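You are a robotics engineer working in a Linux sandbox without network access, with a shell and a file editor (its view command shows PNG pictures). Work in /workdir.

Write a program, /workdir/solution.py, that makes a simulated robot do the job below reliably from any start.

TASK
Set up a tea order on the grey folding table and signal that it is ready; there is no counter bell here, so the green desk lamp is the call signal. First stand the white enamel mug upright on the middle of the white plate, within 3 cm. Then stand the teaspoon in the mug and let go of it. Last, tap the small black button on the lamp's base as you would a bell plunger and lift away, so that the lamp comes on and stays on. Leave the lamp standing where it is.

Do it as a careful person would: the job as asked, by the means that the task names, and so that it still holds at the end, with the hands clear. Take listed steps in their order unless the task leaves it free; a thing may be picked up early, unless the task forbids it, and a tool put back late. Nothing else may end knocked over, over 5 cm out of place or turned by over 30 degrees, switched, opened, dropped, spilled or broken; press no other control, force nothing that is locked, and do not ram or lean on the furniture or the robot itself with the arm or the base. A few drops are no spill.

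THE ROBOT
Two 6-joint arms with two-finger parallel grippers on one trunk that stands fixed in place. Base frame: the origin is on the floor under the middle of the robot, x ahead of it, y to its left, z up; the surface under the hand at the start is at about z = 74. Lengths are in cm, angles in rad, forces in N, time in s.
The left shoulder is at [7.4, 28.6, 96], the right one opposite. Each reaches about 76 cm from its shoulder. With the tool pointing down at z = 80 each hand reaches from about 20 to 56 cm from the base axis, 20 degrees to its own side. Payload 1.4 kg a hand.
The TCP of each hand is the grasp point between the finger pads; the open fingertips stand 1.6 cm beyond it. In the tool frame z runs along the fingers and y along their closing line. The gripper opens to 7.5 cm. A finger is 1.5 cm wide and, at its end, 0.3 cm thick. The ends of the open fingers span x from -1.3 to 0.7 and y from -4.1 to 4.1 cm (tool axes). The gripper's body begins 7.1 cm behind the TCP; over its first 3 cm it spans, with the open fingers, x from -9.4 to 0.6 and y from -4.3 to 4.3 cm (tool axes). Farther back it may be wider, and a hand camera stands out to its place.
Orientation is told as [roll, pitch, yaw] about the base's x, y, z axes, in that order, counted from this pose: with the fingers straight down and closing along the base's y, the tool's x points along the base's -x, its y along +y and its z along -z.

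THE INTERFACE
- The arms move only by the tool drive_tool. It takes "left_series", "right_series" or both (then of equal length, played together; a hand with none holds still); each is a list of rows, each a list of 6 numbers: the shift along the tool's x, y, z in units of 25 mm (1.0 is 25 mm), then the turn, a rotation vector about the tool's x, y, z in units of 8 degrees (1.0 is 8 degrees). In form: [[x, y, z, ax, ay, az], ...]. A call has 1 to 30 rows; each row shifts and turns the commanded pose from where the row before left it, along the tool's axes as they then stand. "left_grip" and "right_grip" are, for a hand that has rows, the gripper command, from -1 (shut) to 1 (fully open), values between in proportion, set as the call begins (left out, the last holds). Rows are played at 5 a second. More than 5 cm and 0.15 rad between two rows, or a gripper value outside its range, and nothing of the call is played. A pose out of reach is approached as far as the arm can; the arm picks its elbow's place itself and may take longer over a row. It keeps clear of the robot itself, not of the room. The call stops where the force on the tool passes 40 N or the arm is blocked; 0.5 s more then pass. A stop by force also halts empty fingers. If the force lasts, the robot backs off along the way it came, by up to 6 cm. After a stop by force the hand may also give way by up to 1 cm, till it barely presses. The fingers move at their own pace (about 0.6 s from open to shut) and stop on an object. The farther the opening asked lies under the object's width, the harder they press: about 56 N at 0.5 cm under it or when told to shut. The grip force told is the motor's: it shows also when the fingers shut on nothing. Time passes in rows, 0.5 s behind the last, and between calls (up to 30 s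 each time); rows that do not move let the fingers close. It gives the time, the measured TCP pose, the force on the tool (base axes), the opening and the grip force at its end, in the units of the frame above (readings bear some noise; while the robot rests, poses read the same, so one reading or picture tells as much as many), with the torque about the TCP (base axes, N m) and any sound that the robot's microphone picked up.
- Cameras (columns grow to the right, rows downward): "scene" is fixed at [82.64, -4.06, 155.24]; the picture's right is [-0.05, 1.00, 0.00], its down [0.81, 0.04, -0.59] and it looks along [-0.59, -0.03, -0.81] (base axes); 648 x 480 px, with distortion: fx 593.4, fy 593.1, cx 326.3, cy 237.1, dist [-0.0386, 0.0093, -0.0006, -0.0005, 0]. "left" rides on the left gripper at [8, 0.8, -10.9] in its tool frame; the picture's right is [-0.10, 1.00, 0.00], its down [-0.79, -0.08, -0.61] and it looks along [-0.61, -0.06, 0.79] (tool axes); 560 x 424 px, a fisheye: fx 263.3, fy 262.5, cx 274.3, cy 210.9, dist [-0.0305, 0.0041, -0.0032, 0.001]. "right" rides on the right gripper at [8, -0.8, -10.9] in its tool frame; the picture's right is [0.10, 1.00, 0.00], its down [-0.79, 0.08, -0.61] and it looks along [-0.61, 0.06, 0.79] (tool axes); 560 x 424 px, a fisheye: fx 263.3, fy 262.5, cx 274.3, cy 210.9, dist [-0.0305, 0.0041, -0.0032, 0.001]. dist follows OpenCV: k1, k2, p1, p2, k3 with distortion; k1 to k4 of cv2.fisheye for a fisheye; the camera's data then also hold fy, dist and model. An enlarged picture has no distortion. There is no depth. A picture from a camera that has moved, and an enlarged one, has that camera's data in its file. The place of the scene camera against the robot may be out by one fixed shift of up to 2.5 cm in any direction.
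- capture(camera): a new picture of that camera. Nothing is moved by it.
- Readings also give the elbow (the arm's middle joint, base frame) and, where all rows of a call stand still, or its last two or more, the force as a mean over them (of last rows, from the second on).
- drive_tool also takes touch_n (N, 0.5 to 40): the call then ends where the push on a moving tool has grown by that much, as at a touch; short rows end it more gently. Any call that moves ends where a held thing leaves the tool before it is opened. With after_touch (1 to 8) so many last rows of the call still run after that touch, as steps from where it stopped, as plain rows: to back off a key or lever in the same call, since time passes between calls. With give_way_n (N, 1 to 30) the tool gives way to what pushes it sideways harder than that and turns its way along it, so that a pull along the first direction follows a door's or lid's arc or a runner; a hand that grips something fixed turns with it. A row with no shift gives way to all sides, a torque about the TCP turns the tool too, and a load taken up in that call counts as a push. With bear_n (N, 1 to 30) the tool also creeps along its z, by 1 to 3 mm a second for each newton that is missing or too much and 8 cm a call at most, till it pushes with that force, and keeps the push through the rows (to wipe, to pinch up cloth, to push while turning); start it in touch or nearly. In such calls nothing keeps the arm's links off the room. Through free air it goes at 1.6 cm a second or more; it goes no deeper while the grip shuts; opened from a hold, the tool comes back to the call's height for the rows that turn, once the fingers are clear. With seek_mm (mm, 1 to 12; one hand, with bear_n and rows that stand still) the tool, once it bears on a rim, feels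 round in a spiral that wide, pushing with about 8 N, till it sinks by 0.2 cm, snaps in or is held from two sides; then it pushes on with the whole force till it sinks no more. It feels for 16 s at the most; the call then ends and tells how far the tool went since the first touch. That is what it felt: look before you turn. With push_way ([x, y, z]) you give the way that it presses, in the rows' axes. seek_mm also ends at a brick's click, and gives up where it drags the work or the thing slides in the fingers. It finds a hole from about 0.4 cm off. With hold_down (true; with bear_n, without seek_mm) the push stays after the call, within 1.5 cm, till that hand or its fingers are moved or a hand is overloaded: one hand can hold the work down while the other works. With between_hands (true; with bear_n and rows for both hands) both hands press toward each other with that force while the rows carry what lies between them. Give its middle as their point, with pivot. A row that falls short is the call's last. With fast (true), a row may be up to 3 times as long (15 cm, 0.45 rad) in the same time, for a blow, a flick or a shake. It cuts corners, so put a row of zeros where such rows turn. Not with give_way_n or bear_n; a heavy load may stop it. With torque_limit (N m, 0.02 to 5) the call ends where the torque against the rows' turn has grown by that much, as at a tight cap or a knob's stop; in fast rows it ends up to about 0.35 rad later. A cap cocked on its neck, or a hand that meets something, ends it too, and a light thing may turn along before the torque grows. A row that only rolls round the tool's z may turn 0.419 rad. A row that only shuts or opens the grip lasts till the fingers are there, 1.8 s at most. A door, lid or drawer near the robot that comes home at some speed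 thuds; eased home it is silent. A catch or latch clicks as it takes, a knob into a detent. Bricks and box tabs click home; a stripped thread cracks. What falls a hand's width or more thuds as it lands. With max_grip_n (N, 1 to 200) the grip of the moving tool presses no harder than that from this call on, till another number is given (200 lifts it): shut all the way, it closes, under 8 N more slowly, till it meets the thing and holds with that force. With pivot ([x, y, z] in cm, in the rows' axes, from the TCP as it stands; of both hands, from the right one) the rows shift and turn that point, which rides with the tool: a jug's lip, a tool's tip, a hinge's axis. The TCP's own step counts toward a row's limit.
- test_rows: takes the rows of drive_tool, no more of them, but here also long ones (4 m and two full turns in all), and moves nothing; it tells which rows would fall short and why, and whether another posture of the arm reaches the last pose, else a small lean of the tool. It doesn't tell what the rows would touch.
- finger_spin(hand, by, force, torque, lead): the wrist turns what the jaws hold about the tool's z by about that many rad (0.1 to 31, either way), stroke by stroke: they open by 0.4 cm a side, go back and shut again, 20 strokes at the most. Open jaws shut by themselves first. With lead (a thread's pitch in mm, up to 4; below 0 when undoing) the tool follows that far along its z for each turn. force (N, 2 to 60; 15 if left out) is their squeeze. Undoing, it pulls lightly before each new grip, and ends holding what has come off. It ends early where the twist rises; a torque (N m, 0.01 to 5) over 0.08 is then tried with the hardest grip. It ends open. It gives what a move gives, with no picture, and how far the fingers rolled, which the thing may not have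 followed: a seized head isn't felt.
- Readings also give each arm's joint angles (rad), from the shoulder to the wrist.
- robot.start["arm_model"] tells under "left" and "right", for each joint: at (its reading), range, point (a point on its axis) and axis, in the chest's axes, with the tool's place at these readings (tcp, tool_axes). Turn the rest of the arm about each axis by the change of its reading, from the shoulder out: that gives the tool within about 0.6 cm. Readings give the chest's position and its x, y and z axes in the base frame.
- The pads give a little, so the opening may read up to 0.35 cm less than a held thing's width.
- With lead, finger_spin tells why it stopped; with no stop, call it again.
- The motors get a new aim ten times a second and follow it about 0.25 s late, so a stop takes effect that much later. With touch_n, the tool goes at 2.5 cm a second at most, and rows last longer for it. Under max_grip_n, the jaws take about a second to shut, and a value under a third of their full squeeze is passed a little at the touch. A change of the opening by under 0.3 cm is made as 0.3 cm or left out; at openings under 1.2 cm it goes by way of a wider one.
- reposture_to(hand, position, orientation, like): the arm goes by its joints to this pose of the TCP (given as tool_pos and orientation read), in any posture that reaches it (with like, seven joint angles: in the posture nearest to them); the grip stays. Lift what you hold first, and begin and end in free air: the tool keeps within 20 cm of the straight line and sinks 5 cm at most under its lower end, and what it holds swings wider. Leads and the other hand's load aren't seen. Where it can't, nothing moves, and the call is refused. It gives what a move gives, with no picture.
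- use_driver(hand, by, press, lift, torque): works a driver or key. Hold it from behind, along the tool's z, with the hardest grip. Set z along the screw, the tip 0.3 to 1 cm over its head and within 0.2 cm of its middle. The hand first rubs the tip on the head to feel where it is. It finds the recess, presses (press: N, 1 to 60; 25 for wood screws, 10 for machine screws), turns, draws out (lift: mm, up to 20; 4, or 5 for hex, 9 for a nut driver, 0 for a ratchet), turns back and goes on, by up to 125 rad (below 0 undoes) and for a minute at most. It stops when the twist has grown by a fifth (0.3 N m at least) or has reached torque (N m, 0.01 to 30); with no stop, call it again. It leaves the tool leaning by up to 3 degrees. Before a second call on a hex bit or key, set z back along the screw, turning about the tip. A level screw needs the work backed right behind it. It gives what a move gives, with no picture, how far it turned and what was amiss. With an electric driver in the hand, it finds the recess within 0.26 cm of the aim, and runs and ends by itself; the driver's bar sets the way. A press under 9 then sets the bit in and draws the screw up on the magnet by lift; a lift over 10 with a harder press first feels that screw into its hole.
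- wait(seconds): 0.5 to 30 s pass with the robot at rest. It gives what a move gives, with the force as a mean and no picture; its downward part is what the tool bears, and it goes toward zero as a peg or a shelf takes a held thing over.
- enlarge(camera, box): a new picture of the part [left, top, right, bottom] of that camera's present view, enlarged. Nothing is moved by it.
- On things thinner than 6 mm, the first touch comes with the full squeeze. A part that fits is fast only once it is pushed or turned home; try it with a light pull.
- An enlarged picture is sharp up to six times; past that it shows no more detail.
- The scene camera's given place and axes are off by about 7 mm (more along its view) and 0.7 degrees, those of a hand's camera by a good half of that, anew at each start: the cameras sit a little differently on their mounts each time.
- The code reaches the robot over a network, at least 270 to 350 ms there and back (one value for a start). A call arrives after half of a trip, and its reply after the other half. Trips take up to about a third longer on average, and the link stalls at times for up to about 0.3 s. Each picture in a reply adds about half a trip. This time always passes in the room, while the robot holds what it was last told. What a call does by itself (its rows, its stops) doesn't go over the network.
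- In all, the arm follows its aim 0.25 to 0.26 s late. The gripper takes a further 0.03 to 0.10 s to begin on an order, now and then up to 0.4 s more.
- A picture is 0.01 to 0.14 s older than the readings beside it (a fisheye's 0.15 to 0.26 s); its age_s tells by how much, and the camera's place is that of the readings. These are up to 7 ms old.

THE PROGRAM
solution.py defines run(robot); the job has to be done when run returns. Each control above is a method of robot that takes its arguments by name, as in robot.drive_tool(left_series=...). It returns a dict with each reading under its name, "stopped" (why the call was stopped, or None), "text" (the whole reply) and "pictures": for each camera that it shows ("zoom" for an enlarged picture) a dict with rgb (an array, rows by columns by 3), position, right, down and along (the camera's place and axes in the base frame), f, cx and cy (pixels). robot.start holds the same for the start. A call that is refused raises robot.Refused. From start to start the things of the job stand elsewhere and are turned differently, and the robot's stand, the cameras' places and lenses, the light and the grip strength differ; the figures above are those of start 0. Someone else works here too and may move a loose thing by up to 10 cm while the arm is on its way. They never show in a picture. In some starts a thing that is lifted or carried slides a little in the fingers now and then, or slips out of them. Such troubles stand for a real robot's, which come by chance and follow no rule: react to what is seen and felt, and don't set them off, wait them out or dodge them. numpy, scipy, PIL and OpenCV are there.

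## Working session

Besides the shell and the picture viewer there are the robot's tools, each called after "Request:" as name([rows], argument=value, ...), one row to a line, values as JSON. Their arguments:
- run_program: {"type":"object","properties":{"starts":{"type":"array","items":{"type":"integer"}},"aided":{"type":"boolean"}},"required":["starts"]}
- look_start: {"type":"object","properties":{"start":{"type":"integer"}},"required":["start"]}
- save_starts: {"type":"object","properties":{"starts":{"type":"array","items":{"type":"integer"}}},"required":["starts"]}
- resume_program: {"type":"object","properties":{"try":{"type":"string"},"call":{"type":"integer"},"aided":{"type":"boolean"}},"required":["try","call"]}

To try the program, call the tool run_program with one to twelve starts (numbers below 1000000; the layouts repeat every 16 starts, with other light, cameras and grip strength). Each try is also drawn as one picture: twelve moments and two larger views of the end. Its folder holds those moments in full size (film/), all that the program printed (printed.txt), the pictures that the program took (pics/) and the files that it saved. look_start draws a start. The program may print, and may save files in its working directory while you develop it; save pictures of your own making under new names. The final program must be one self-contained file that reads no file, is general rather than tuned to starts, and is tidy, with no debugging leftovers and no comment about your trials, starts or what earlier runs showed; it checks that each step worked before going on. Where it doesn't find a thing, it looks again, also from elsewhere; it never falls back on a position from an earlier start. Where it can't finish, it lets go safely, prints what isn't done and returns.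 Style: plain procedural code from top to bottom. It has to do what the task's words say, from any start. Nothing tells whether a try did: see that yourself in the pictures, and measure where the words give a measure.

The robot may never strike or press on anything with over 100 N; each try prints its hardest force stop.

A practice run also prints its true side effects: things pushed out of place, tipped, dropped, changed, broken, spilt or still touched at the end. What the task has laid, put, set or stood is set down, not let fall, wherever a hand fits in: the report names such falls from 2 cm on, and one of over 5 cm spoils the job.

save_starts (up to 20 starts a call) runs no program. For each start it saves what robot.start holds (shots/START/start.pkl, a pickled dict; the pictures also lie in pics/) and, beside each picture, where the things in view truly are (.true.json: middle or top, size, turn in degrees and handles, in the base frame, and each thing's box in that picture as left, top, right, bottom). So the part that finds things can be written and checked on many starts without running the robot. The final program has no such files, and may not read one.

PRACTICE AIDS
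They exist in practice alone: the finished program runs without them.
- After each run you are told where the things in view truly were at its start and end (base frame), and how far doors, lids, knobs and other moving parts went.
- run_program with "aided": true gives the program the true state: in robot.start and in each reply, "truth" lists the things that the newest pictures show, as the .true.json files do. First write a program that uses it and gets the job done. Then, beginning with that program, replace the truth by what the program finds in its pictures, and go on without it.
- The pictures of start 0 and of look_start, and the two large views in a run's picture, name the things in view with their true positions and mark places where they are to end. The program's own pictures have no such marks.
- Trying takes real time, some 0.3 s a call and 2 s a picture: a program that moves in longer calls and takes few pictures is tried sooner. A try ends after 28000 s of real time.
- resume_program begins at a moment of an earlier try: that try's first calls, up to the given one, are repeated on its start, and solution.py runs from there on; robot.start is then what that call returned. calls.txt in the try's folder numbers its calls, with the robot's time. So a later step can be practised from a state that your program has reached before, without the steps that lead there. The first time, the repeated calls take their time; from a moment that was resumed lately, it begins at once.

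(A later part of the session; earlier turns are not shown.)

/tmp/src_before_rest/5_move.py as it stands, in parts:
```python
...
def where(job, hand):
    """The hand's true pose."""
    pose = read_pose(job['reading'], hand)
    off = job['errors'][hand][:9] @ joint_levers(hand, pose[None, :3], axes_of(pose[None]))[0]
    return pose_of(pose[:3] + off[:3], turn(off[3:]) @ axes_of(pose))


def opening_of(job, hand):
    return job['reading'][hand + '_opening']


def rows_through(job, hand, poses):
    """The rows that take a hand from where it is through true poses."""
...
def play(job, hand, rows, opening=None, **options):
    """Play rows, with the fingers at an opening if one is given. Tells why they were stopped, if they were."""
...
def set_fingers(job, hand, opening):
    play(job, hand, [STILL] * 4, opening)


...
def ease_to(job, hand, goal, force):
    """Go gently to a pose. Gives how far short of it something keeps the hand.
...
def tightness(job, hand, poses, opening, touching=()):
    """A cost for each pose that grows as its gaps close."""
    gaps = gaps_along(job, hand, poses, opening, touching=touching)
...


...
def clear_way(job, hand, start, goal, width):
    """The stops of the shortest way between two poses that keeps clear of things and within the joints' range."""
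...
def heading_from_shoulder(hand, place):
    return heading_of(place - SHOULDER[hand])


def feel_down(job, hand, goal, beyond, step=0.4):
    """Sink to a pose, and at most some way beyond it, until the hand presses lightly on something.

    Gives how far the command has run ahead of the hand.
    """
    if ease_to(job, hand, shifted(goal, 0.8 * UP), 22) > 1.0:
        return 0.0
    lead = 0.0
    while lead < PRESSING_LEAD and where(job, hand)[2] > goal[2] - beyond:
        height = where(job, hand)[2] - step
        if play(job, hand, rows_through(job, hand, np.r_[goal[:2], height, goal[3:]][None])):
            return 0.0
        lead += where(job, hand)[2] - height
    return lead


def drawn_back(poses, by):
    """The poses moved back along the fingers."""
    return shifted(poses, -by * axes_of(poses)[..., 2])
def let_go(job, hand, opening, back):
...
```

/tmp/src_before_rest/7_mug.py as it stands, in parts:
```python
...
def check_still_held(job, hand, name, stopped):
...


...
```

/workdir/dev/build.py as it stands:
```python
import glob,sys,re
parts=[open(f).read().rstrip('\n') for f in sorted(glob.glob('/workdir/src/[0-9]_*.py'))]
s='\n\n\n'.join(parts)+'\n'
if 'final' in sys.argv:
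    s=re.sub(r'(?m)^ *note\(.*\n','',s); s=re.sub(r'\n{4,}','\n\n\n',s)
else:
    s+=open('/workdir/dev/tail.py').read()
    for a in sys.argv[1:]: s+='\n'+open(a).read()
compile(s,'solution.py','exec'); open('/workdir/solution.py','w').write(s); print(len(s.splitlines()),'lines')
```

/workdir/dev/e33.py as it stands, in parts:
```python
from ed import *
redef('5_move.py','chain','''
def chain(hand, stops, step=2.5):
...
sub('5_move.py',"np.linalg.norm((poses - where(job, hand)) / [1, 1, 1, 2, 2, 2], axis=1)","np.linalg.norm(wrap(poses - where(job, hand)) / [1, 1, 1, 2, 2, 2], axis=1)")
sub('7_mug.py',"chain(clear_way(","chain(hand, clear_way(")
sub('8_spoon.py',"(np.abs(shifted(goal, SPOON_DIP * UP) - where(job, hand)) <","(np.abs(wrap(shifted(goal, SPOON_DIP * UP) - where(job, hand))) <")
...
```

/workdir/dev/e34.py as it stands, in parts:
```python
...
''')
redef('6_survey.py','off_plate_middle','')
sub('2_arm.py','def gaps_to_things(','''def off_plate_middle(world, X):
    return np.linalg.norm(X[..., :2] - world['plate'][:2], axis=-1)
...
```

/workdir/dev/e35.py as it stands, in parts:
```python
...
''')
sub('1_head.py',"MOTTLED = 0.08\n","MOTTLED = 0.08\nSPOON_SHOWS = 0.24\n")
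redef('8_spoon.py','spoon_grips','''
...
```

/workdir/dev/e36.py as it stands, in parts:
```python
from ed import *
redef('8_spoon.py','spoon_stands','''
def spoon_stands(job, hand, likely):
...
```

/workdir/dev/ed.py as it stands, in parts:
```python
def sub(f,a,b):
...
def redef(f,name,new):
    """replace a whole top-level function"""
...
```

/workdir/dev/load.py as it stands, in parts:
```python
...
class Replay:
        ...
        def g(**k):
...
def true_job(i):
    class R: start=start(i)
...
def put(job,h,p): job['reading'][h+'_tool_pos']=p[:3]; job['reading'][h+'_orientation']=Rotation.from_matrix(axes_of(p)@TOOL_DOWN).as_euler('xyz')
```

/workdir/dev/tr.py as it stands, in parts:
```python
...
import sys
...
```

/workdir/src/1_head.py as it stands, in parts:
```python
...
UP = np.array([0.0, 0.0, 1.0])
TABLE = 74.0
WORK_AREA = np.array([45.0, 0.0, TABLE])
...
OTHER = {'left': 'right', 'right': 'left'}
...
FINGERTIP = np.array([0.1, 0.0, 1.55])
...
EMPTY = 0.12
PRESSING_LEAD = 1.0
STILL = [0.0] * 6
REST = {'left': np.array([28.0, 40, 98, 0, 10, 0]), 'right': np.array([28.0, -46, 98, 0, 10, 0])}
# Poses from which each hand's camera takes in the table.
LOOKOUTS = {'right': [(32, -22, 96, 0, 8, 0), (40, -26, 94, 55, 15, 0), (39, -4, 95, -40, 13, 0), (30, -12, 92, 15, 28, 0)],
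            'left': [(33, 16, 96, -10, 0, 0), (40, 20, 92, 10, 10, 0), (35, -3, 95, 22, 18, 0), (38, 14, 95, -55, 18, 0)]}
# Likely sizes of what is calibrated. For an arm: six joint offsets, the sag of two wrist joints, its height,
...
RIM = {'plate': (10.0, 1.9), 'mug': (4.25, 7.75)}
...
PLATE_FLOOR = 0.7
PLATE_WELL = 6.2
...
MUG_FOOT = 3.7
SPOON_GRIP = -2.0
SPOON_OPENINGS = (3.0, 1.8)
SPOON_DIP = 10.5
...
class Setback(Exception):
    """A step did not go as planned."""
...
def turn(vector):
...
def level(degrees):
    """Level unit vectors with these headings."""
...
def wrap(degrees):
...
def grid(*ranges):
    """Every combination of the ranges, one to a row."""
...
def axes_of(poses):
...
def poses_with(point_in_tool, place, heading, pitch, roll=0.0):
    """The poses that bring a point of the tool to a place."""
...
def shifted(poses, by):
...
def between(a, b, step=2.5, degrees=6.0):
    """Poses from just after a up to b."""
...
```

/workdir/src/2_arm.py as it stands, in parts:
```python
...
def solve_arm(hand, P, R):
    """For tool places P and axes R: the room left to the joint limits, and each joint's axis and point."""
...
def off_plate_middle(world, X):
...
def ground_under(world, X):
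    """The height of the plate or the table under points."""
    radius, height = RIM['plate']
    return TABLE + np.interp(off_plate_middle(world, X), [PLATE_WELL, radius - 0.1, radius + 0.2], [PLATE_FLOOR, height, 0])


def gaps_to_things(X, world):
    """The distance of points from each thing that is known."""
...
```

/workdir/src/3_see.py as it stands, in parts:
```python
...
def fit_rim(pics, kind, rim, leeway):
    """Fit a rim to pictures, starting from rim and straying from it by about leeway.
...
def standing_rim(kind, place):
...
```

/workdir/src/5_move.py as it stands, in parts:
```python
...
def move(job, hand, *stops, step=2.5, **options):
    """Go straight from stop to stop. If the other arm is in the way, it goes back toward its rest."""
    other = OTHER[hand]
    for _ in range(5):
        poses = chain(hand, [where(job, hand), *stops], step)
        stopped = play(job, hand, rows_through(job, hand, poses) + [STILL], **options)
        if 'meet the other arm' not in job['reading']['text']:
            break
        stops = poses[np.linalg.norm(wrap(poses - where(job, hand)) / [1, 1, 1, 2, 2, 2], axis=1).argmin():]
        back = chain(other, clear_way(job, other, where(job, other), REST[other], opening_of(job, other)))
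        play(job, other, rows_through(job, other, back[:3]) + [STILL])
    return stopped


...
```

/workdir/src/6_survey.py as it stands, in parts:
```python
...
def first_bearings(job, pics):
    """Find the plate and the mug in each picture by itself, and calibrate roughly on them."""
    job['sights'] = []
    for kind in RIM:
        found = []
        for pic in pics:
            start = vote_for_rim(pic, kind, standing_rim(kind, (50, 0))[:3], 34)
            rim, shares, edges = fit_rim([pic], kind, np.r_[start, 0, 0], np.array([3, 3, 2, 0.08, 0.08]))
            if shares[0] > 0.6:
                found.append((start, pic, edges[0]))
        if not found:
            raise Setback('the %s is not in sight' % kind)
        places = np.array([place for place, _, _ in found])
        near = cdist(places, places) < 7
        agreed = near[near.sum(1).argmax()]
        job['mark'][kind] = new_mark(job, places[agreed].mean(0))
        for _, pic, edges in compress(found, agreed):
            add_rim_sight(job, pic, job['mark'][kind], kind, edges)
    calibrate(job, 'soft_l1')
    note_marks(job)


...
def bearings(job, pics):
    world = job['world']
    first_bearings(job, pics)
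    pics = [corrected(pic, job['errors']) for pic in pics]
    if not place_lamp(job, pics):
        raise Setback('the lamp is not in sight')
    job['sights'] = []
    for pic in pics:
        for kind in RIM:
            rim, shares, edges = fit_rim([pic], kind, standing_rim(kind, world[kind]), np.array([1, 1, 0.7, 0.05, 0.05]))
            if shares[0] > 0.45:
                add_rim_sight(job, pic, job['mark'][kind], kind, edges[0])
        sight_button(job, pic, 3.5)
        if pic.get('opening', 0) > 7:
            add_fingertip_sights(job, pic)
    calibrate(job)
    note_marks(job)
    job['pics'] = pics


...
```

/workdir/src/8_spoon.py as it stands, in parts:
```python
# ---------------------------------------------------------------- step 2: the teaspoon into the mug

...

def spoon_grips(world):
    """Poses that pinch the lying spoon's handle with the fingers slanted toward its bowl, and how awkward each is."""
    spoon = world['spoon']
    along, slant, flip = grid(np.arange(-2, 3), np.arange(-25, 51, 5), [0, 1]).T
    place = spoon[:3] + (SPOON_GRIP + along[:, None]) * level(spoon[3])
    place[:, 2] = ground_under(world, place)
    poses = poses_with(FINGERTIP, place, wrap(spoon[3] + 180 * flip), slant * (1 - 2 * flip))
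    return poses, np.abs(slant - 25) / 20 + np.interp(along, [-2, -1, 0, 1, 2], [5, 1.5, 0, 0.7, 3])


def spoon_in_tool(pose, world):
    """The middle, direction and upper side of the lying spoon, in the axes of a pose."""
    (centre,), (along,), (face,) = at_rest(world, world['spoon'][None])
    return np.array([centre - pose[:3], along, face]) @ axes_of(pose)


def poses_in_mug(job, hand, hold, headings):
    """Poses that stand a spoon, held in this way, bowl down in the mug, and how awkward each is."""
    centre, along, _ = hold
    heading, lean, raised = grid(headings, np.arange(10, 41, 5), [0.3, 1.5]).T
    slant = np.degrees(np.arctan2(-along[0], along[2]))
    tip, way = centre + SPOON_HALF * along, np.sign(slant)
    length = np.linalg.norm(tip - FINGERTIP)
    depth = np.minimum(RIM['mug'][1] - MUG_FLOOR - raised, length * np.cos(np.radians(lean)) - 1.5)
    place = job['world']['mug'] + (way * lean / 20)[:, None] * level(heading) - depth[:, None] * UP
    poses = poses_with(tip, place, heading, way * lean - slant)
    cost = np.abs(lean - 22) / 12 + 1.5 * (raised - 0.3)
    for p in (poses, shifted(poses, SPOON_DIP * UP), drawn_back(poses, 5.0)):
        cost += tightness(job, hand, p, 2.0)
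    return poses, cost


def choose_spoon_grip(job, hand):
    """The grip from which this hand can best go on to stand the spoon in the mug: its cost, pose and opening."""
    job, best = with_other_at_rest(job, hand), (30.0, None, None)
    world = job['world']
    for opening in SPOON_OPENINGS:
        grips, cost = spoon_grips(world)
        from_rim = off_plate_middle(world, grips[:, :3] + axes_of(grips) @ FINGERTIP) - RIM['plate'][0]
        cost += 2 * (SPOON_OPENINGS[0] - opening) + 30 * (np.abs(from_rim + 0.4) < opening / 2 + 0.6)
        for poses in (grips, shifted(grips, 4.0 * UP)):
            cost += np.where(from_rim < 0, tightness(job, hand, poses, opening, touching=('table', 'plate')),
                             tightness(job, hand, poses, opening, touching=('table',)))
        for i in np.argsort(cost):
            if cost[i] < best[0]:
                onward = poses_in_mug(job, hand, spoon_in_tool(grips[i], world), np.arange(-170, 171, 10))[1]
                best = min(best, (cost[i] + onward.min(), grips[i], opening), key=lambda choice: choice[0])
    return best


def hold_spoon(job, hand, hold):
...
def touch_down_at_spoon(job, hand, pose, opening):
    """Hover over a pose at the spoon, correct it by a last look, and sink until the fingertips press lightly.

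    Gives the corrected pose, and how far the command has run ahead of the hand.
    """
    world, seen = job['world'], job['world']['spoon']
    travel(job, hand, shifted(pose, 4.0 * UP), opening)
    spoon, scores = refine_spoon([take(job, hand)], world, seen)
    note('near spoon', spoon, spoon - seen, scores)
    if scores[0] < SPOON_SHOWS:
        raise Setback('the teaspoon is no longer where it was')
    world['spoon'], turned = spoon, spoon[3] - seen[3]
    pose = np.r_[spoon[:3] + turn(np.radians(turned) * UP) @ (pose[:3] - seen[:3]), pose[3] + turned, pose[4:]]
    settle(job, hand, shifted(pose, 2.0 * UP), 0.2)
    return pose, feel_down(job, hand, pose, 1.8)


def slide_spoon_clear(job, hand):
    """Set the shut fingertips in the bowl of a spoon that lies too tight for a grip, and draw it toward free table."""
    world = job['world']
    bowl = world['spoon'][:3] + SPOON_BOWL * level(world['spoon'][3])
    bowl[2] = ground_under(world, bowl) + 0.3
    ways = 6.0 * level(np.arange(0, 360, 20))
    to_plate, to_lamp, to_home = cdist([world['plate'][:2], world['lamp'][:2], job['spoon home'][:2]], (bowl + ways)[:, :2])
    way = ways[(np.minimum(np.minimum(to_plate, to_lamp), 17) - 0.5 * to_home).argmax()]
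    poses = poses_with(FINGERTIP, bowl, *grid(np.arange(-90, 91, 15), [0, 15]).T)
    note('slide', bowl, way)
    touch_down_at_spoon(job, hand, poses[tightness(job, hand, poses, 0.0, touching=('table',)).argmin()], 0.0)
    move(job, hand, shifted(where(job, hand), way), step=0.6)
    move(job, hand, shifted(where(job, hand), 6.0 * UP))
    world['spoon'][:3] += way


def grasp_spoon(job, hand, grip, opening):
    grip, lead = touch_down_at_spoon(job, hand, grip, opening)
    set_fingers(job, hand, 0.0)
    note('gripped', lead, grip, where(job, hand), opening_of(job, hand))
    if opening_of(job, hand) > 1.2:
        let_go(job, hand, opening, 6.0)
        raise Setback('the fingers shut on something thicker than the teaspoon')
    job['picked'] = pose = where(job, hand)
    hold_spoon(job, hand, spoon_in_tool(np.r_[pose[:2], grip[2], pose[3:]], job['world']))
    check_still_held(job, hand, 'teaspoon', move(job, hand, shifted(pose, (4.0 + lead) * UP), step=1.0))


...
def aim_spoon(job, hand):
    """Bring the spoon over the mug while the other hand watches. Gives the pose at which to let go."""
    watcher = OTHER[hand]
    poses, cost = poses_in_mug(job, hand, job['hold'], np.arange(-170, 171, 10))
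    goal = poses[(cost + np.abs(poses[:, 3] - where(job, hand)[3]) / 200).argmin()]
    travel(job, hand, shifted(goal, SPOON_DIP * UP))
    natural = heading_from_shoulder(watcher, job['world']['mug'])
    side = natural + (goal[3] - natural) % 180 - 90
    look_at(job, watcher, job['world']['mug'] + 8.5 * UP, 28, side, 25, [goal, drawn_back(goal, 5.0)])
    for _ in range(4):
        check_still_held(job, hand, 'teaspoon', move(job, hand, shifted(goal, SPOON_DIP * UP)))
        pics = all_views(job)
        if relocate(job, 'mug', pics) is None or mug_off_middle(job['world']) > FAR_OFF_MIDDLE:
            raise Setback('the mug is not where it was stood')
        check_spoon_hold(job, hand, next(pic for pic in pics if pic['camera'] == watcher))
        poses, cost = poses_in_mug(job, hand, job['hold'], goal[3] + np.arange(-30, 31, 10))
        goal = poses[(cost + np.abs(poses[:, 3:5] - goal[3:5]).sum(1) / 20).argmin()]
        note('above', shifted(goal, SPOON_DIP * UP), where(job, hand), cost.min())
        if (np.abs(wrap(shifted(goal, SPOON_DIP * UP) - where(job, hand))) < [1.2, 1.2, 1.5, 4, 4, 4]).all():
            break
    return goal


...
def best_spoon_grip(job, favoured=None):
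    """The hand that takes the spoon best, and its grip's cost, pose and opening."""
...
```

```bash
cd /workdir && cat > dev/e37.py <<'E'
from ed import *
sub('1_head.py',"PRESSING_LEAD = 1.0\n","PRESSING_LEAD, PRESSING_FORCE = 1.0, 7.0\n")
sub('1_head.py',"SPOON_GRIP = -2.0\n","SPOON_GRIP = -2.2\nEDGE_ROLL = 7.0\n")
redef('5_move.py','feel_down','''
def feel_down(job, hand, goal, beyond, step=0.4):
    """Sink to a pose, and at most some way beyond it, until the hand presses lightly on something.

    Gives how far the command has run ahead of the hand.
    """
    if ease_to(job, hand, shifted(goal, 0.8 * UP), 22) > 1.0:
        return 0.0
    lead, free = 0.0, job['reading'][hand + '_contact_force'][2]
    while lead < PRESSING_LEAD and where(job, hand)[2] > goal[2] - beyond:
        height = where(job, hand)[2] - step
        if play(job, hand, rows_through(job, hand, np.r_[goal[:2], height, goal[3:]][None])):
            return 0.0
        lead += where(job, hand)[2] - height
        if lead > 0.3 and job['reading'][hand + '_contact_force'][2] > free + PRESSING_FORCE:
            break
    return lead
''')
redef('5_move.py','chain','''
def unwound(hand, poses):
    """The poses with their headings counted the way that the wrist can turn."""
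    poses = np.array(poses, float)
    ahead = heading_from_shoulder(hand, poses[..., :3])
    poses[..., 3] = ahead + wrap(poses[..., 3] - ahead)
    return poses


def chain(hand, stops, step=2.5):
    """Poses along straight legs from the first stop through the others."""
    stops = unwound(hand, stops)
    return np.vstack([between(a, b, step) for a, b in zip(stops, stops[1:])])
''')
redef('8_spoon.py','spoon_grips','''
def spoon_grips(world):
    """Poses that pinch the lying spoon's handle with the fingers slanted toward its bowl, and how awkward each is.

    The outer finger is raised a little, so that it cannot catch on the table's edge.
    """
    spoon = world['spoon']
    along, slant, flip = grid(np.arange(-2, 3), np.arange(-25, 51, 5), [0, 1]).T
    place, heading = spoon[:3] + (SPOON_GRIP + along[:, None]) * level(spoon[3]), wrap(spoon[3] + 180 * flip)
    place[:, 2] = ground_under(world, place)
    middle = world['plate'] if off_plate_middle(world, spoon) < RIM['plate'][0] else WORK_AREA
    roll = EDGE_ROLL * np.sign(level(heading + 90) @ (spoon[:3] - middle))
    poses = poses_with(FINGERTIP, place, heading, slant * (1 - 2 * flip), roll)
    return poses, np.abs(slant - 25) / 20 + np.interp(along, [-2, -1, 0, 1, 2], [4, 1.2, 0, 0.7, 3])
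''')
sub('8_spoon.py','''def poses_in_mug(job, hand, hold, headings):
    """Poses that stand a spoon, held in this way, bowl down in the mug, and how awkward each is."""''','''def poses_in_mug(job, hand, hold, start, headings=range(-170, 171, 10)):
    """Poses that stand a spoon, held in this way, bowl down in the mug, and how awkward each is from a start."""''')
sub('8_spoon.py','''        cost += tightness(job, hand, p, 2.0)
    return poses, cost
''','''        cost += tightness(job, hand, p, 2.0)
    start, above = unwound(hand, start), unwound(hand, shifted(poses, SPOON_DIP * UP))
    for p in np.linspace(start, above, 6)[1:-1]:
        cost += 30 * np.maximum(0.05 - solve_arm(hand, p[:, :3], axes_of(p))[0], 0)
    return poses, cost + np.abs(above[:, 3] - start[3]) / 200
''')
sub('8_spoon.py',"spoon_in_tool(grips[i], world), np.arange(-170, 171, 10))[1]","spoon_in_tool(grips[i], world), shifted(grips[i], 4.0 * UP))[1]")
sub('8_spoon.py',"""job['hold'], np.arange(-170, 171, 10))
    goal = poses[(cost + np.abs(poses[:, 3] - where(job, hand)[3]) / 200).argmin()]""","""job['hold'], where(job, hand))
    goal = poses[cost.argmin()]""")
sub('8_spoon.py',"job['hold'], goal[3] + np.arange(-30, 31, 10))","job['hold'], where(job, hand), goal[3] + np.arange(-30, 31, 10))")
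E
python3 dev/e37.py; cat dev/t37.py; cat > dev/t52.py <<'E'
# for many spoon places: the chosen grip's cost, and whether the way to the mug and the watcher's place are clear
from load import *
from multiprocessing import Pool
import time
def note(*a): pass
import load; load.note=note
def one(a):
    i,seed=a; rng=np.random.default_rng(seed); job,T=true_job(i); w=job['world']; w['mug']=np.r_[w['plate'][:2]+[0,0.6],82.5]
    if seed>=16:
        for _ in range(99):
            s=np.r_[np.array(T['teaspoon']['centre'][:2])+rng.uniform(0,10)*level(rng.uniform(0,360))[:2],74.7,T['teaspoon']['yaw']+rng.uniform(-30,30)]
            ends=s[:3]+np.array([[-7],[0],[7]])*level(s[3]); g=gaps_to_things(ends,w)
            if min(g['plate'].min(),g['foot'].min())>1.5 and ends[:,0].min()>23: break
    else: s=np.r_[T['teaspoon']['centre'],T['teaspoon']['yaw']]
    w['spoon']=s; t=time.time(); hand,cost,grip,op=best_spoon_grip(job); t=time.time()-t
    if grip is None: return i,seed,s.round(),hand,'none',t
    msg=''
    try:
        clear_way(job,hand,REST[hand],shifted(grip,4*UP),op); msg='onward'
        put(job,hand,shifted(grip,4*UP)); hold_spoon(job,hand,spoon_in_tool(grip,w)); P,c=poses_in_mug(job,hand,job['hold'],where(job,hand)); goal=P[c.argmin()]
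        clear_way(job,hand,where(job,hand),shifted(goal,SPOON_DIP*UP),0.7); msg=''
    except Setback as e: msg+=' '+str(e)
    tip=goal[:3]+axes_of(goal)@(job['hold'][0]+7*job['hold'][1]) if not msg else np.zeros(3)
    return i,seed,s.round(),hand,round(cost,1),t,msg,op,round(float((grip[:3]+axes_of(grip)@FINGERTIP-s[:3])@level(s[3])),1),round(tip[2]-75.2,1)
with Pool(2) as p: R=p.map(one,[(i%16,i) for i in range(112)])
print('time',np.round(np.percentile([r[5] for r in R],[50,100]),1),'drop',np.percentile([r[-1] for r in R if len(r)>6 and not r[6]],[50,90,100]))
print([(r[4],r[8],r[9]) for r in R[:16]])
for r in R:
    if r[4]=='none' or r[4]>6 or r[6]: print(*r[:5],*r[6:])
E
python3 dev/t52.py
```

```text
from load import *
from multiprocessing import Pool
def one(i):
    job,T=true_job(i); w=job['world']; w['mug']=w['plate']*[1,1,0]+[0,0,82.5]; rng=np.random.default_rng(i); out=[]; s0=np.r_[T['teaspoon']['centre'][:2],74.7,T['teaspoon']['yaw']]; edge=w['lamp'][0]-37.5; left=w['lamp'][1]+15
    while len(out)<13:
        kind=0 if not out else 1 if len(out)<7 else 2
        s=s0.copy()
        if kind==1: s+=np.r_[rng.uniform(5,10)*level(rng.uniform(0,360)),rng.uniform(-30,30)]
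        if kind==2: s[:2]+=rng.uniform(0,0.7)*(w['plate']-s0[:3])[:2]+rng.normal(0,3,2); s[3]+=rng.normal(0,60)
        ends=s[:3]+np.linspace(-7,7,15)[:,None]*level(s[3]); d=np.linalg.norm(ends[:,:2]-w['plate'][:2],axis=1).min()
        if kind and (d<11.3 or np.linalg.norm(ends[:,:2]-w['lamp'][:2],axis=1).min()<9.5 or s[0]<edge+2 or s[1]>left): continue
        w['spoon']=s
        r=[choose_spoon_grip(job,h) for h in REST]; k=int(r[1][0]<r[0][0]); c,g,o=r[k]
        out.append((kind,c,i,*s[[0,1,3]],*((0,0) if g is None else (o,(g[:3]+axes_of(g)@FINGERTIP-s[:3])@level(s[3])))))
    return out
with Pool(4) as p: R=np.array(sum(p.map(one,range(16)),[]),float)
for on in (0,1,2):
    r=R[R[:,0]==on]; print('kind',on,'cost pct',np.percentile(r[:,1],[25,50,75,90,100]).round(1),'std grip',(np.abs(r[:,7]+3.2)<0.1).mean(),(r[:,6]==3).mean())
    print(r[np.argsort(-r[:,1])][:7,1:].round(1).tolist())
time [1.5 4.9] drop [0.3 0.4 1.7]
[(np.float64(1.1), -2.2, np.float64(0.3)), (np.float64(2.9), -2.2, np.float64(0.3)), (np.float64(0.5), -2.2, np.float64(0.4)), (np.float64(0.9), -2.2, np.float64(0.3)), (np.float64(0.8), -2.2, np.float64(0.4)), (np.float64(0.9), -2.2, np.float64(0.3)), (np.float64(0.9), -2.2, np.float64(0.3)), (np.float64(2.2), -2.2, np.float64(0.3)), (np.float64(2.1), -2.2, np.float64(0.3)), (np.float64(1.2), -2.2, np.float64(0.4)), (np.float64(1.1), -2.2, np.float64(0.3)), (np.float64(0.8), -2.2, np.float64(0.3)), (np.float64(0.5), -2.2, np.float64(0.3)), (np.float64(2.0), -2.2, np.float64(0.3)), (np.float64(0.7), -2.2, np.float64(0.3)), (np.float64(1.0), -2.2, np.float64(0.3))]
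```

```bash
cd /workdir && cat > dev/e38.py <<'E'
from ed import *
sub('5_move.py',"    play(job, hand, [STILL] * 4, opening)","    return play(job, hand, [STILL] * 4, opening)")
sub('8_spoon.py',"""    set_fingers(job, hand, 0.0)
    note('gripped', lead, grip, where(job, hand), opening_of(job, hand))
    if opening_of(job, hand) > 1.2:
        let_go(job, hand, opening, 6.0)
        raise Setback('the fingers shut on something thicker than the teaspoon')""","""    stopped = set_fingers(job, hand, 0.0)
    note('gripped', lead, grip, where(job, hand), opening_of(job, hand))
    if stopped or opening_of(job, hand) > 1.2:
        let_go(job, hand, opening, 6.0)
        raise Setback('the fingers met something other than the teaspoon')""")
sub('7_mug.py',"    set_fingers(job, hand, 0.0)\n    note('gripped'","    check_still_held(job, hand, 'mug', set_fingers(job, hand, 0.0))\n    note('gripped'")
E
python3 dev/e38.py; cat > dev/p_loop.py <<'E'
# practice only: the first grip on the mug is the one through the handle, if there is room for it; the lamp is skipped
_choose = choose_mug_grip
def choose_mug_grip(job, hand, kind):
    grip, cost = _choose(job, hand, kind)
    if kind is loop_grips and cost < 9 and not _JOB[0].get('looped'):
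        _JOB[0]['looped'] = True; return grip, -50.0
    return grip, cost
def switch_lamp_on(job): pass
E
python3 dev/build.py dev/p_loop.py; cat > dev/t53.py <<'E'
from load import *
for i in range(16):
    job,T=true_job(i); w=job['world']; hand = 'right' if w['mug'][1] + w['plate'][1] < 16 else 'left'
    print(i,hand[0],w['mug'][:2],round(choose_mug_grip(job,hand,mug_grips)[1],1),round(choose_mug_grip(job,hand,loop_grips)[1],1),end=' | ')
E
python3 dev/t53.py
```

```text
1658 lines
0 r [ 54.6  -19.25] 0.3 2.2 | 1 r [56.9  -5.95] 1.0 2.4 | 2 r [ 50.8  -10.35] 0.9 2.4 | 3 r [64.5  -7.45] 2.7 1.7 | 4 r [ 63.   -23.05] 1.0 2.0 | 5 r [ 60.8  -20.05] 0.6 2.2 | 6 r [61.3  -4.85] 2.8 1.4 | 7 r [ 54.8  -17.25] 0.1 2.2 | 8 r [ 55.9  -14.15] 0.4 2.3 | 9 r [ 58.1  -14.15] 0.6 2.3 | 10 r [ 57.5  -21.75] 0.3 2.2 | 11 r [ 59.3  -16.05] 0.6 2.2 | 12 r [59.9  -5.45] 2.7 1.6 | 13 r [69.7  -7.85] 3.2 1.4 | 14 r [60.6  -6.05] 2.7 1.5 | 15 r [ 52.9  -16.95] 0.1 2.4 | 
```

Request:
run_program(starts=[80,77,83], aided=true)

```text
start 80: the program ran to its end; ended at 277 s after 143 calls; force stops 0; side effects: none; picture: runs/025_start80/film.png
truly, at the start (base frame, cm): enamel mug middle [54.6, -20.8, 78.0], turned -90.0 degrees; side plate middle [34.6, -20.0, 75.0], turned -73.0 degrees; teaspoon middle [23.9, 15.1, 74.7], turned -93.0 degrees; lamp button middle [54.2, 12.3, 76.6], slid to -0.0 (shut 0.0, open 0.3); lamp gooseneck middle [60.7, 8.2, 96.7], turned to -0.0 degrees (shut -70.0, open 70.0); lamp neck middle [59.5, 13.7, 91.3], turned to 0.2 degrees (shut -35.0, open 30.0); lamp shade middle [62.7, 1.4, 97.9], turned to 0.0 degrees (shut -50.0, open 40.0); desk lamp middle [59.2, 10.3, 80.8], turned -90.0 degrees
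truly, at the end (base frame, cm): enamel mug middle [35.4, -20.4, 78.6], turned -56.0 degrees; side plate middle [34.6, -20.0, 75.0], turned -73.0 degrees; teaspoon middle [35.9, -20.8, 80.5], turned 149.0 degrees; lamp button middle [54.2, 12.3, 76.6], slid to -0.0 (shut 0.0, open 0.3); lamp neck middle [59.5, 13.7, 91.3], turned to 0.2 degrees (shut -35.0, open 30.0); packet of labels middle [60.8, 23.6, 74.6], turned -90.0 degrees
truly, parts that move: lamp button slides from 0 (shut) to 3 (open) mm: -0 at the start, -0 to -0 on the way, -0 at the end; lamp gooseneck turns from -70 (shut) to 70 (open) degrees: -0 at the start, -0 to -0 on the way, -0 at the end; lamp neck turns from -35 (shut) to 30 (open) degrees: 0.2 at the start, 0.2 to 0.2 on the way, 0.2 at the end; lamp shade turns from -50 (shut) to 40 (open) degrees: 0 at the start, 0 to 0 on the way, 0 at the end; locking tongue turns from 0 (shut) to 60 (open) degrees: -6 at the start, -6 to -6 on the way, -6 at the end; locking tab turns from 0 (shut) to 90 (open) degrees: -0 at the start, -0 to -0 on the way, -0 at the end
Done: mug on the plate
Done: teaspoon in the mug
Done: lamp on

start 77: the program ran to its end; ended at 274 s after 146 calls; force stops 0; side effects: none; picture: runs/025_start77/film.png
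truly, at the start (base frame, cm): enamel mug middle [69.7, -9.4, 78.0], turned -90.0 degrees; side plate middle [47.7, -17.2, 75.0], turned 18.0 degrees; teaspoon middle [46.6, 10.4, 74.7], turned -119.0 degrees; lamp button middle [59.2, 17.3, 76.6], slid to -0.0 (shut 0.0, open 0.3); lamp gooseneck middle [65.7, 13.2, 96.7], turned to -0.0 degrees (shut -70.0, open 70.0); lamp neck middle [64.5, 18.7, 91.3], turned to 0.2 degrees (shut -35.0, open 30.0); lamp shade middle [67.7, 6.4, 97.9], turned to 0.0 degrees (shut -50.0, open 40.0)
truly, at the end (base frame, cm): enamel mug middle [48.8, -17.6, 78.6], turned -67.0 degrees; side plate middle [47.7, -17.2, 75.0], turned 18.0 degrees; teaspoon middle [49.9, -17.5, 80.6], turned 151.0 degrees; lamp button middle [59.2, 17.3, 76.6], slid to -0.0 (shut 0.0, open 0.3); lamp neck middle [64.5, 18.7, 91.3], turned to 0.2 degrees (shut -35.0, open 30.0)
truly, parts that move: lamp button slides from 0 (shut) to 3 (open) mm: -0 at the start, -0 to -0 on the way, -0 at the end; lamp gooseneck turns from -70 (shut) to 70 (open) degrees: -0 at the start, -0 to -0 on the way, -0 at the end; lamp neck turns from -35 (shut) to 30 (open) degrees: 0.2 at the start, 0.2 to 0.2 on the way, 0.2 at the end; lamp shade turns from -50 (shut) to 40 (open) degrees: 0 at the start, 0 to 0 on the way, 0 at the end
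Done: mug on the plate
Done: teaspoon in the mug
Done: lamp on

start 83: the program ran to its end; ended at 319 s after 169 calls; force stops 0; side effects: none; picture: runs/025_start83/film.png
truly, at the start (base frame, cm): enamel mug middle [64.5, -9.0, 78.0], turned -90.0 degrees; side plate middle [44.8, -12.8, 75.0], turned -88.0 degrees; teaspoon middle [36.1, 5.5, 74.7], turned 46.0 degrees; lamp button middle [54.2, 17.3, 76.6], slid to -0.0 (shut 0.0, open 0.3); lamp gooseneck middle [60.7, 13.2, 96.7], turned to -0.0 degrees (shut -70.0, open 70.0); lamp neck middle [59.5, 18.7, 91.3], turned to 0.2 degrees (shut -35.0, open 30.0); lamp shade middle [62.7, 6.4, 97.9], turned to 0.0 degrees (shut -50.0, open 40.0); desk lamp middle [59.2, 15.3, 80.8], turned -90.0 degrees; packet of labels middle [60.8, 28.6, 74.6], turned -90.0 degrees
truly, at the end (base frame, cm): enamel mug middle [45.9, -13.9, 78.6], turned -64.0 degrees; side plate middle [44.8, -12.8, 75.0], turned -88.0 degrees; teaspoon middle [46.2, -14.7, 80.7], turned 103.0 degrees; lamp button middle [54.2, 17.3, 76.6], slid to -0.0 (shut 0.0, open 0.3); lamp neck middle [59.5, 18.7, 91.3], turned to 0.2 degrees (shut -35.0, open 30.0); packet of labels middle [60.8, 28.6, 74.6], turned -90.0 degrees; lamp gooseneck middle [60.7, 13.2, 96.7], turned to -0.0 degrees (shut -70.0, open 70.0)
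truly, parts that move: lamp button slides from 0 (shut) to 3 (open) mm: -0 at the start, -0 to -0 on the way, -0 at the end; lamp gooseneck turns from -70 (shut) to 70 (open) degrees: -0 at the start, -0 to -0 on the way, -0 at the end; lamp neck turns from -35 (shut) to 30 (open) degrees: 0.2 at the start, 0.2 to 0.2 on the way, 0.2 at the end; lamp shade turns from -50 (shut) to 40 (open) degrees: 0 at the start, 0 to 0 on the way, 0 at the end; locking tongue turns from 0 (shut) to 60 (open) degrees: -6 at the start, -6 to -6 on the way, -6 at the end; locking tab turns from 0 (shut) to 90 (open) degrees: -0 at the start, -0 to -0 on the way, -0 at the end
Done: mug on the plate
Trying the teaspoon again: the teaspoon did not come along: stopped in row 7 (left hand): the held thing left the tool; the commanded pose is now the measured one
Done: teaspoon in the mug
Done: lamp on
```

```bash
cd /workdir && for r in 77 83; do grep -E "costs|nearer|gripped|set down|mug stands|STOP|held" runs/025_start$r/notes.txt | cut -c1-150; done; python3 dev/tr.py 025_start77 36 50 mug | cut -c1-160; python3 dev/t47.py 025
```

```text
[28] mug stands [70.55, -7.1, 81.75] [48.5, -16.74, 75.9] 23.8
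[28] costs 3.61 -50.0
[28] nearer [-4.71, -1.67, -0.0] 3.48
[39] gripped [70.05, -12.22, 81.1, -93.0, 0.0, 80.0] [70.18, -12.41, 81.45, -97.25, -4.01, 80.57] 0.9 52.7
[49] set down 1.05 [66.0, -8.54, 74.48] [48.5, -16.78, 75.9]
[59] mug stands [65.3, -8.68, 81.75] [48.45, -16.78, 75.9] 18.56
[59] costs 2.02 1.85
[71] gripped [62.23, -6.14, 80.73, 50.0, 40.0, 0.0] [62.74, -6.0, 80.95, 49.85, 40.55, -0.76] 0.7 52.9
[97] set down 1.2 [48.73, -16.31, 74.6] [48.42, -16.84, 75.9]
[107] mug stands [48.9, -16.04, 82.69] [48.41, -16.89, 75.9] 0.8
[124] gripped 1.02 [48.66, 13.03, 75.52, 61.75, -5.0, 7.0] [49.07, 12.89, 75.8, 61.95, -4.8, 6.02] 0.67
[28] mug stands [64.08, -7.72, 81.75] [44.23, -12.99, 75.9] 20.36
[28] costs 2.67 -50.0
[28] nearer [-3.15, -3.89, -0.0] 3.81
[39] gripped [63.53, -12.77, 81.1, -93.0, 0.0, 80.0] [63.5, -12.75, 81.48, -96.07, -2.84, 80.77] 1.53 59.3
[47] set down 1.35 [61.23, -11.53, 74.58] [44.23, -12.98, 75.9]
[57] mug stands [60.66, -11.63, 81.75] [44.25, -12.95, 75.9] 16.52
[57] costs 1.37 2.2
[69] gripped [56.8, -10.3, 80.21, 70.0, 20.0, 0.0] [56.88, -10.22, 79.72, 69.99, 20.13, -0.13] 0.75 59.2
[97] set down 1.05 [44.42, -12.21, 74.58] [44.1, -12.98, 75.9]
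[107] mug stands [44.67, -12.97, 82.49] [44.12, -12.99, 75.9] 0.97
[123] gripped 1.14 [33.41, 2.66, 75.35, -133.82, -25.0, -7.0] [33.79, 2.31, 75.89, -133.84, -25.59, -5.54] 0.72
[124] STOP stopped in row 7 (left hand): the held thing left the tool; the commanded p
[149] gripped 1.04 [33.02, 3.9, 75.35, -138.09, -25.0, -7.0] [33.27, 3.66, 75.88, -138.0, -25.34, -6.28] 0.63
36 r 2 65.9 -12.4 81.6 -102.9 -10.7 78.5 o3.58 F [-4, -1, 3]   m[69.7 -9.4 78.0] y-90 t0
37 r 2 65.8 -12.7 81.0 -100.9 -8.2 77.8 o3.58 F [-3, 0, 3]   m[69.7 -9.4 78.0] y-90 t0
38 r 6 70.3 -13.3 80.4 -102.0 -9.0 77.8 o3.58 F [-6, 0, 2]   m[69.7 -9.4 78.0] y-90 t0
39 r 4 70.4 -13.3 80.7 -104.9 -11.9 78.2 o0.90 F [-4, 0, 3]   m[69.5 -9.4 78.4] y-87 t6
40 r 2 70.4 -13.3 80.9 -102.2 -9.4 77.6 o0.90 F [8, 2, -6]   m[69.4 -9.4 78.5] y-87 t7
41 r 2 70.1 -13.1 81.0 -98.5 -5.8 76.3 o0.90 F [4, 0, -4]   m[69.1 -9.5 78.6] y-87 t9
42 r 2 70.1 -13.1 81.1 -96.2 -3.5 76.6 o0.90 F [4, 2, -5]   m[69.0 -9.6 78.6] y-86 t9
43 r 8 65.2 -14.7 81.2 -95.2 -2.4 76.1 o0.86 F [3, 1, -4]   m[64.1 -11.1 78.7] y-86 t10
44 r 3 65.5 -14.7 82.0 -99.0 -6.3 77.9 o0.86 F [-4, 0, 2]   m[64.4 -10.9 79.6] y-86 t8
45 r 2 65.5 -14.6 81.4 -100.8 -8.2 78.2 o0.86 F [-3, -1, 2]   m[64.5 -10.9 79.0] y-86 t8
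46 r 1 65.6 -14.6 81.1 -101.3 -8.6 78.1 o0.86 F [-1, 0, -1]   m[64.5 -10.9 78.7] y-86 t8
47 r 1 65.6 -14.6 81.0 -102.0 -9.2 78.1 o0.86 F [0, 0, 0]   m[64.6 -10.9 78.6] y-86 t8
48 r 1 65.6 -14.7 80.8 -103.4 -10.6 78.4 o0.86 F [-6, -1, 5]   m[64.6 -10.9 78.6] y-86 t8
49 r 1 65.6 -14.7 80.8 -103.3 -10.6 78.4 o0.86 F [-3, 0, 2]   m[64.6 -10.9 78.6] y-86 t8
50 r 2 65.6 -14.6 80.9 -103.3 -10.6 78.4 o0.86 F [2, 0, -1]   m[64.6 -10.9 78.6] y-86 t8
3 ok: 25_77 124 pl-2.3 sl4 tz0.3 o0.67 | 25_80 122 pl-2.1 sl26 tz0.3 o0.63 | 25_83 149 pl-2.2 sl25 tz0.5 o0.63
25_83 123 pl-2.2 sl25 tz0.5 ld 1.14 o 0.72 F59 tilt 0 6 13 SLIP +1 calls 2.2s z79
```

View /workdir/runs/025_start77/film.png

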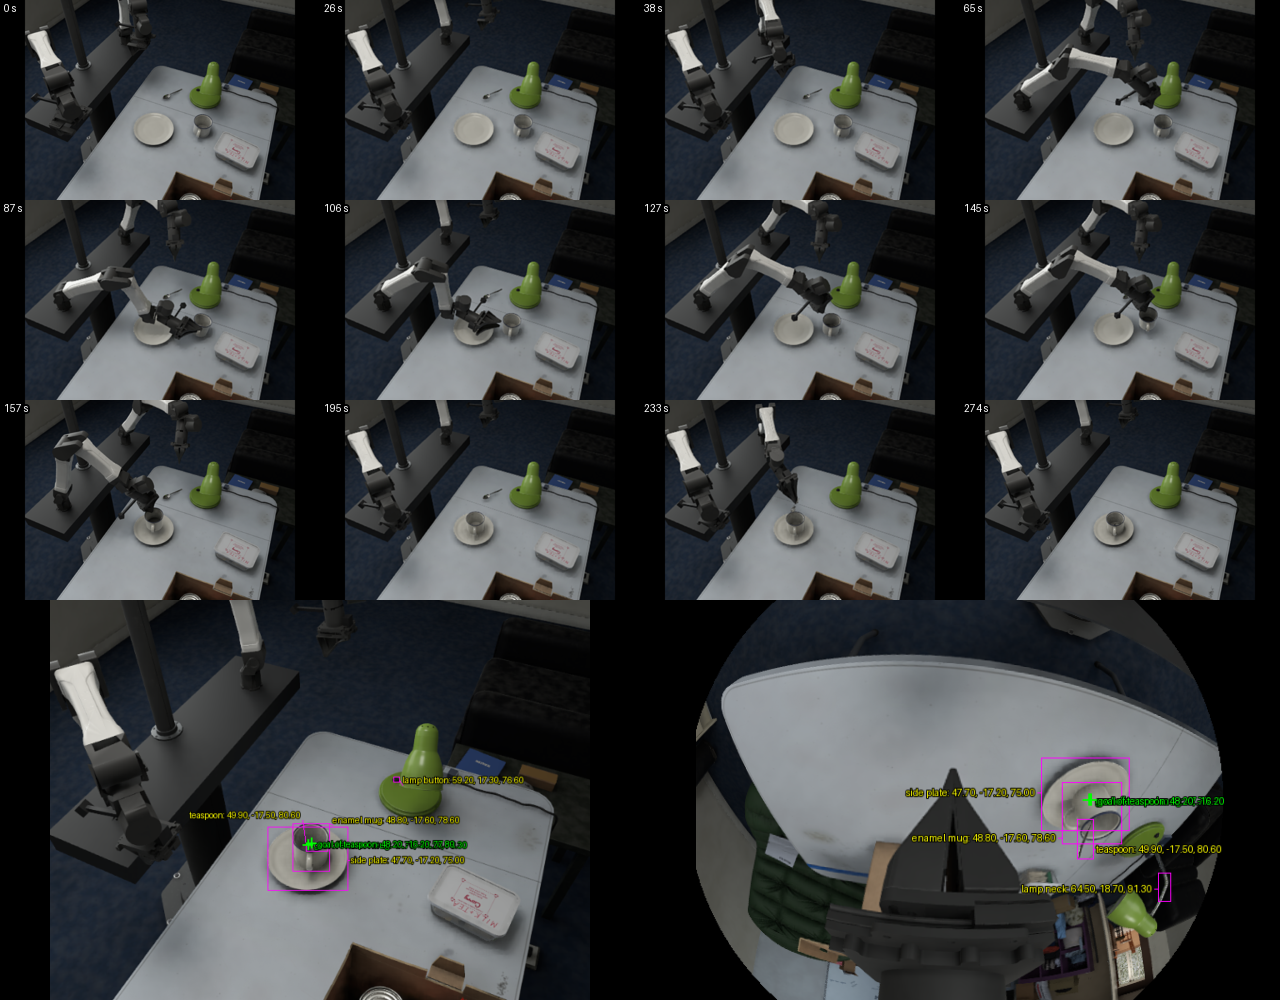

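```bash
cd /workdir && python3 dev/build.py final && cat > dev/lint.py <<'E'
import ast,sys
s=open('/workdir/solution.py').read(); t=ast.parse(s)
used={n.id for n in ast.walk(t) if isinstance(n,ast.Name) and isinstance(n.ctx,ast.Load)}
for n in t.body:
    names=[a.asname or a.name for a in n.names] if isinstance(n,(ast.Import,ast.ImportFrom)) else [n.name] if isinstance(n,(ast.FunctionDef,ast.ClassDef)) else [x.id for g in getattr(n,'targets',[]) for x in ast.walk(g) if isinstance(x,ast.Name)]
    for x in names:
        if x not in used and x!='run': print('unused',x)
    if isinstance(n,ast.FunctionDef):
        st={x.id for x in ast.walk(n) if isinstance(x,ast.Name) and isinstance(x.ctx,ast.Store)}|{a.arg for a in n.args.args}; ld={x.id for x in ast.walk(n) if isinstance(x,ast.Name) and isinstance(x.ctx,ast.Load)}
        if st-ld-{'_'}: print(n.name,st-ld-{'_'})
import builtins
defined={x.id for x in ast.walk(t) if isinstance(x,ast.Name) and isinstance(x.ctx,ast.Store)}|{x.arg for x in ast.walk(t) if isinstance(x,ast.arg)}|{x.name for x in ast.walk(t) if isinstance(x,(ast.FunctionDef,ast.ClassDef,ast.ExceptHandler))}|{a.asname or a.name for x in ast.walk(t) if isinstance(x,(ast.Import,ast.ImportFrom)) for a in x.names}|set(dir(builtins))
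print('undefined',used-defined)
for i,l in enumerate(s.split('\n')):
    if len(l)>120: print(i+1,len(l),l.strip()[:70])
E
python3 dev/lint.py; cat src/4_calib.py
```

```text
1581 lines
first_bearings {'rim'}
bearings {'rim'}
undefined set()
41 124 LOOKOUTS = {'right': [(32, -22, 96, 0, 8, 0), (40, -26, 94, 55, 15, 0)
42 122 'left': [(33, 16, 96, -10, 0, 0), (40, 20, 92, 10, 10, 0), (35, -3, 95
232 124 return TABLE + np.interp(off_plate_middle(world, X), [PLATE_WELL, radi
787 121 return dict(job, reading={**job['reading'], other + '_tool_pos': REST[
955 121 rim, shares, edges = fit_rim([pic], kind, standing_rim(kind, world[kin
1334 124 to_plate, to_lamp, to_home = cdist([world['plate'][:2], world['lamp'][
# ---------------------------------------------------------------- calibration
# A sight is a picture with points of a landmark (or of the hand itself), the pixels at which they show,
# and the direction in which each pixel counts.

def add_sight(job, pic, mark, points, pixels, across):
    job['sights'].append((dict(pic, maps=None), mark, points, pixels, across))


def add_point_sight(job, pic, mark, point, pixel):
    add_sight(job, pic, mark, np.array([point, point]), np.array([pixel, pixel]), np.eye(2))


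def add_rim_sight(job, pic, mark, kind, edges):
    which, pixels, across = (part[::3] for part in edges)
    add_sight(job, pic, mark, rim_points(kind, standing_rim(kind, (0, 0)))[which], pixels, 0.6 * across)


def add_fingertip_sights(job, pic):
    """Sight the tips of open fingers, where they stand dark against something light."""
    P, R = pic['tool']
    for side in (-1, 1):
        tip = np.array([0.5, side * (pic['opening'] / 2 + 0.25), 1.5])
        u, v = project(corrected(pic, {pic['camera']: 0 * ARM_ERROR_SIZES}), P + R @ tip).astype(int)
        patch = pic['maps'][v - 26:v + 50, u - 30:u + 31, 0]
        dark, light = np.percentile(patch[-12:], 15), np.median(patch[:16])
        finger = cv2.morphologyEx((patch < (dark + light) / 2).astype(np.uint8), cv2.MORPH_OPEN, np.ones((3, 3)))
        labels = cv2.connectedComponents(finger)[1]
        k = np.bincount(labels[-1], finger[-1]).argmax()
        rows, columns = np.nonzero(labels == k)
        end = rows <= rows.min() + 2
        if light - dark > 0.4 and k > 0 and rows.min() > 0 and end.sum() <= 24:
            add_point_sight(job, pic, None, tip, (u - 30 + columns[end].mean(), v - 26 + rows.min()))


def calibrate(job, loss='cauchy'):
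    """Adjust the errors of arms and cameras, and the landmarks' places, so that all sights agree."""
    sizes = np.concatenate(list(ERROR_SIZES.values()))

    def unpack(x):
        return dict(zip(ERROR_SIZES, np.split(x[:len(sizes)] * sizes, [15, 30]))), x[len(sizes):].reshape(-1, 2)

    def misfits(x):
        errors, marks = unpack(x)
        parts = [0.5 * x[:len(sizes)].repeat(4), (marks - job['marks']).ravel() / 20]
        for pic, mark, points, pixels, across in job['sights']:
            pic = corrected(pic, errors)
            X = pic['hand'][0] + points @ pic['hand'][1].T if mark is None else points + np.r_[marks[mark], 0]
            parts.append(((project(pic, X) - pixels) * across).sum(1))
        return np.concatenate(parts)

    x = np.r_[np.concatenate(list(job['errors'].values())) / sizes, job['marks'].ravel()]
    job['errors'], job['marks'] = unpack(least_squares(misfits, x, loss=loss, f_scale=1.5, ftol=1e-3, max_nfev=25).x)


def new_mark(job, place):
    job['marks'] = np.vstack([job['marks'], place[:2]])
    return len(job['marks']) - 1
```

```bash
cd /workdir && cat > dev/e39.py <<'E'
from ed import *
sub('1_head.py',"""LOOKOUTS = {'right': [(32, -22, 96, 0, 8, 0), (40, -26, 94, 55, 15, 0), (39, -4, 95, -40, 13, 0), (30, -12, 92, 15, 28, 0)],
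            'left': [(33, 16, 96, -10, 0, 0), (40, 20, 92, 10, 10, 0), (35, -3, 95, 22, 18, 0), (38, 14, 95, -55, 18, 0)]}""",
"""LOOKOUTS = {
    'right': [(32, -22, 96, 0, 8, 0), (40, -26, 94, 55, 15, 0), (39, -4, 95, -40, 13, 0), (30, -12, 92, 15, 28, 0)],
    'left': [(33, 16, 96, -10, 0, 0), (40, 20, 92, 10, 10, 0), (35, -3, 95, 22, 18, 0), (38, 14, 95, -55, 18, 0)]}""")
sub('2_arm.py',"""    radius, height = RIM['plate']
    return TABLE + np.interp(off_plate_middle(world, X), [PLATE_WELL, radius - 0.1, radius + 0.2], [PLATE_FLOOR, height, 0])""",
"""    radius, height = RIM['plate']
    profile = [PLATE_WELL, radius - 0.1, radius + 0.2], [PLATE_FLOOR, height, 0]
    return TABLE + np.interp(off_plate_middle(world, X), *profile)""")
sub('5_move.py',"""    other = OTHER[hand]
    return dict(job, reading={**job['reading'], other + '_tool_pos': REST[other][:3], other + '_orientation': [0, 0, 0]})""",
"""    other = OTHER[hand]
    resting = {other + '_tool_pos': REST[other][:3], other + '_orientation': [0, 0, 0]}
    return dict(job, reading={**job['reading'], **resting})""")
sub('6_survey.py',"            rim, shares, edges = fit_rim([pic], kind, standing_rim(kind, world[kind]), np.array([1, 1, 0.7, 0.05, 0.05]))","            _, shares, edges = fit_rim([pic], kind, standing_rim(kind, world[kind]), np.array([1, 1, 0.7, 0.05, 0.05]))")
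sub('6_survey.py',"            rim, shares, edges = fit_rim([pic], kind, np.r_[start","            _, shares, edges = fit_rim([pic], kind, np.r_[start")
sub('8_spoon.py',"""    to_plate, to_lamp, to_home = cdist([world['plate'][:2], world['lamp'][:2], job['spoon home'][:2]], (bowl + ways)[:, :2])
""","""    places = [world['plate'][:2], world['lamp'][:2], job['spoon home'][:2]]
    to_plate, to_lamp, to_home = cdist(places, (bowl + ways)[:, :2])
""")
E
python3 dev/e39.py; python3 dev/build.py final; python3 dev/lint.py; python3 dev/build.py
```

```text
1585 lines
undefined set()
1653 lines
```

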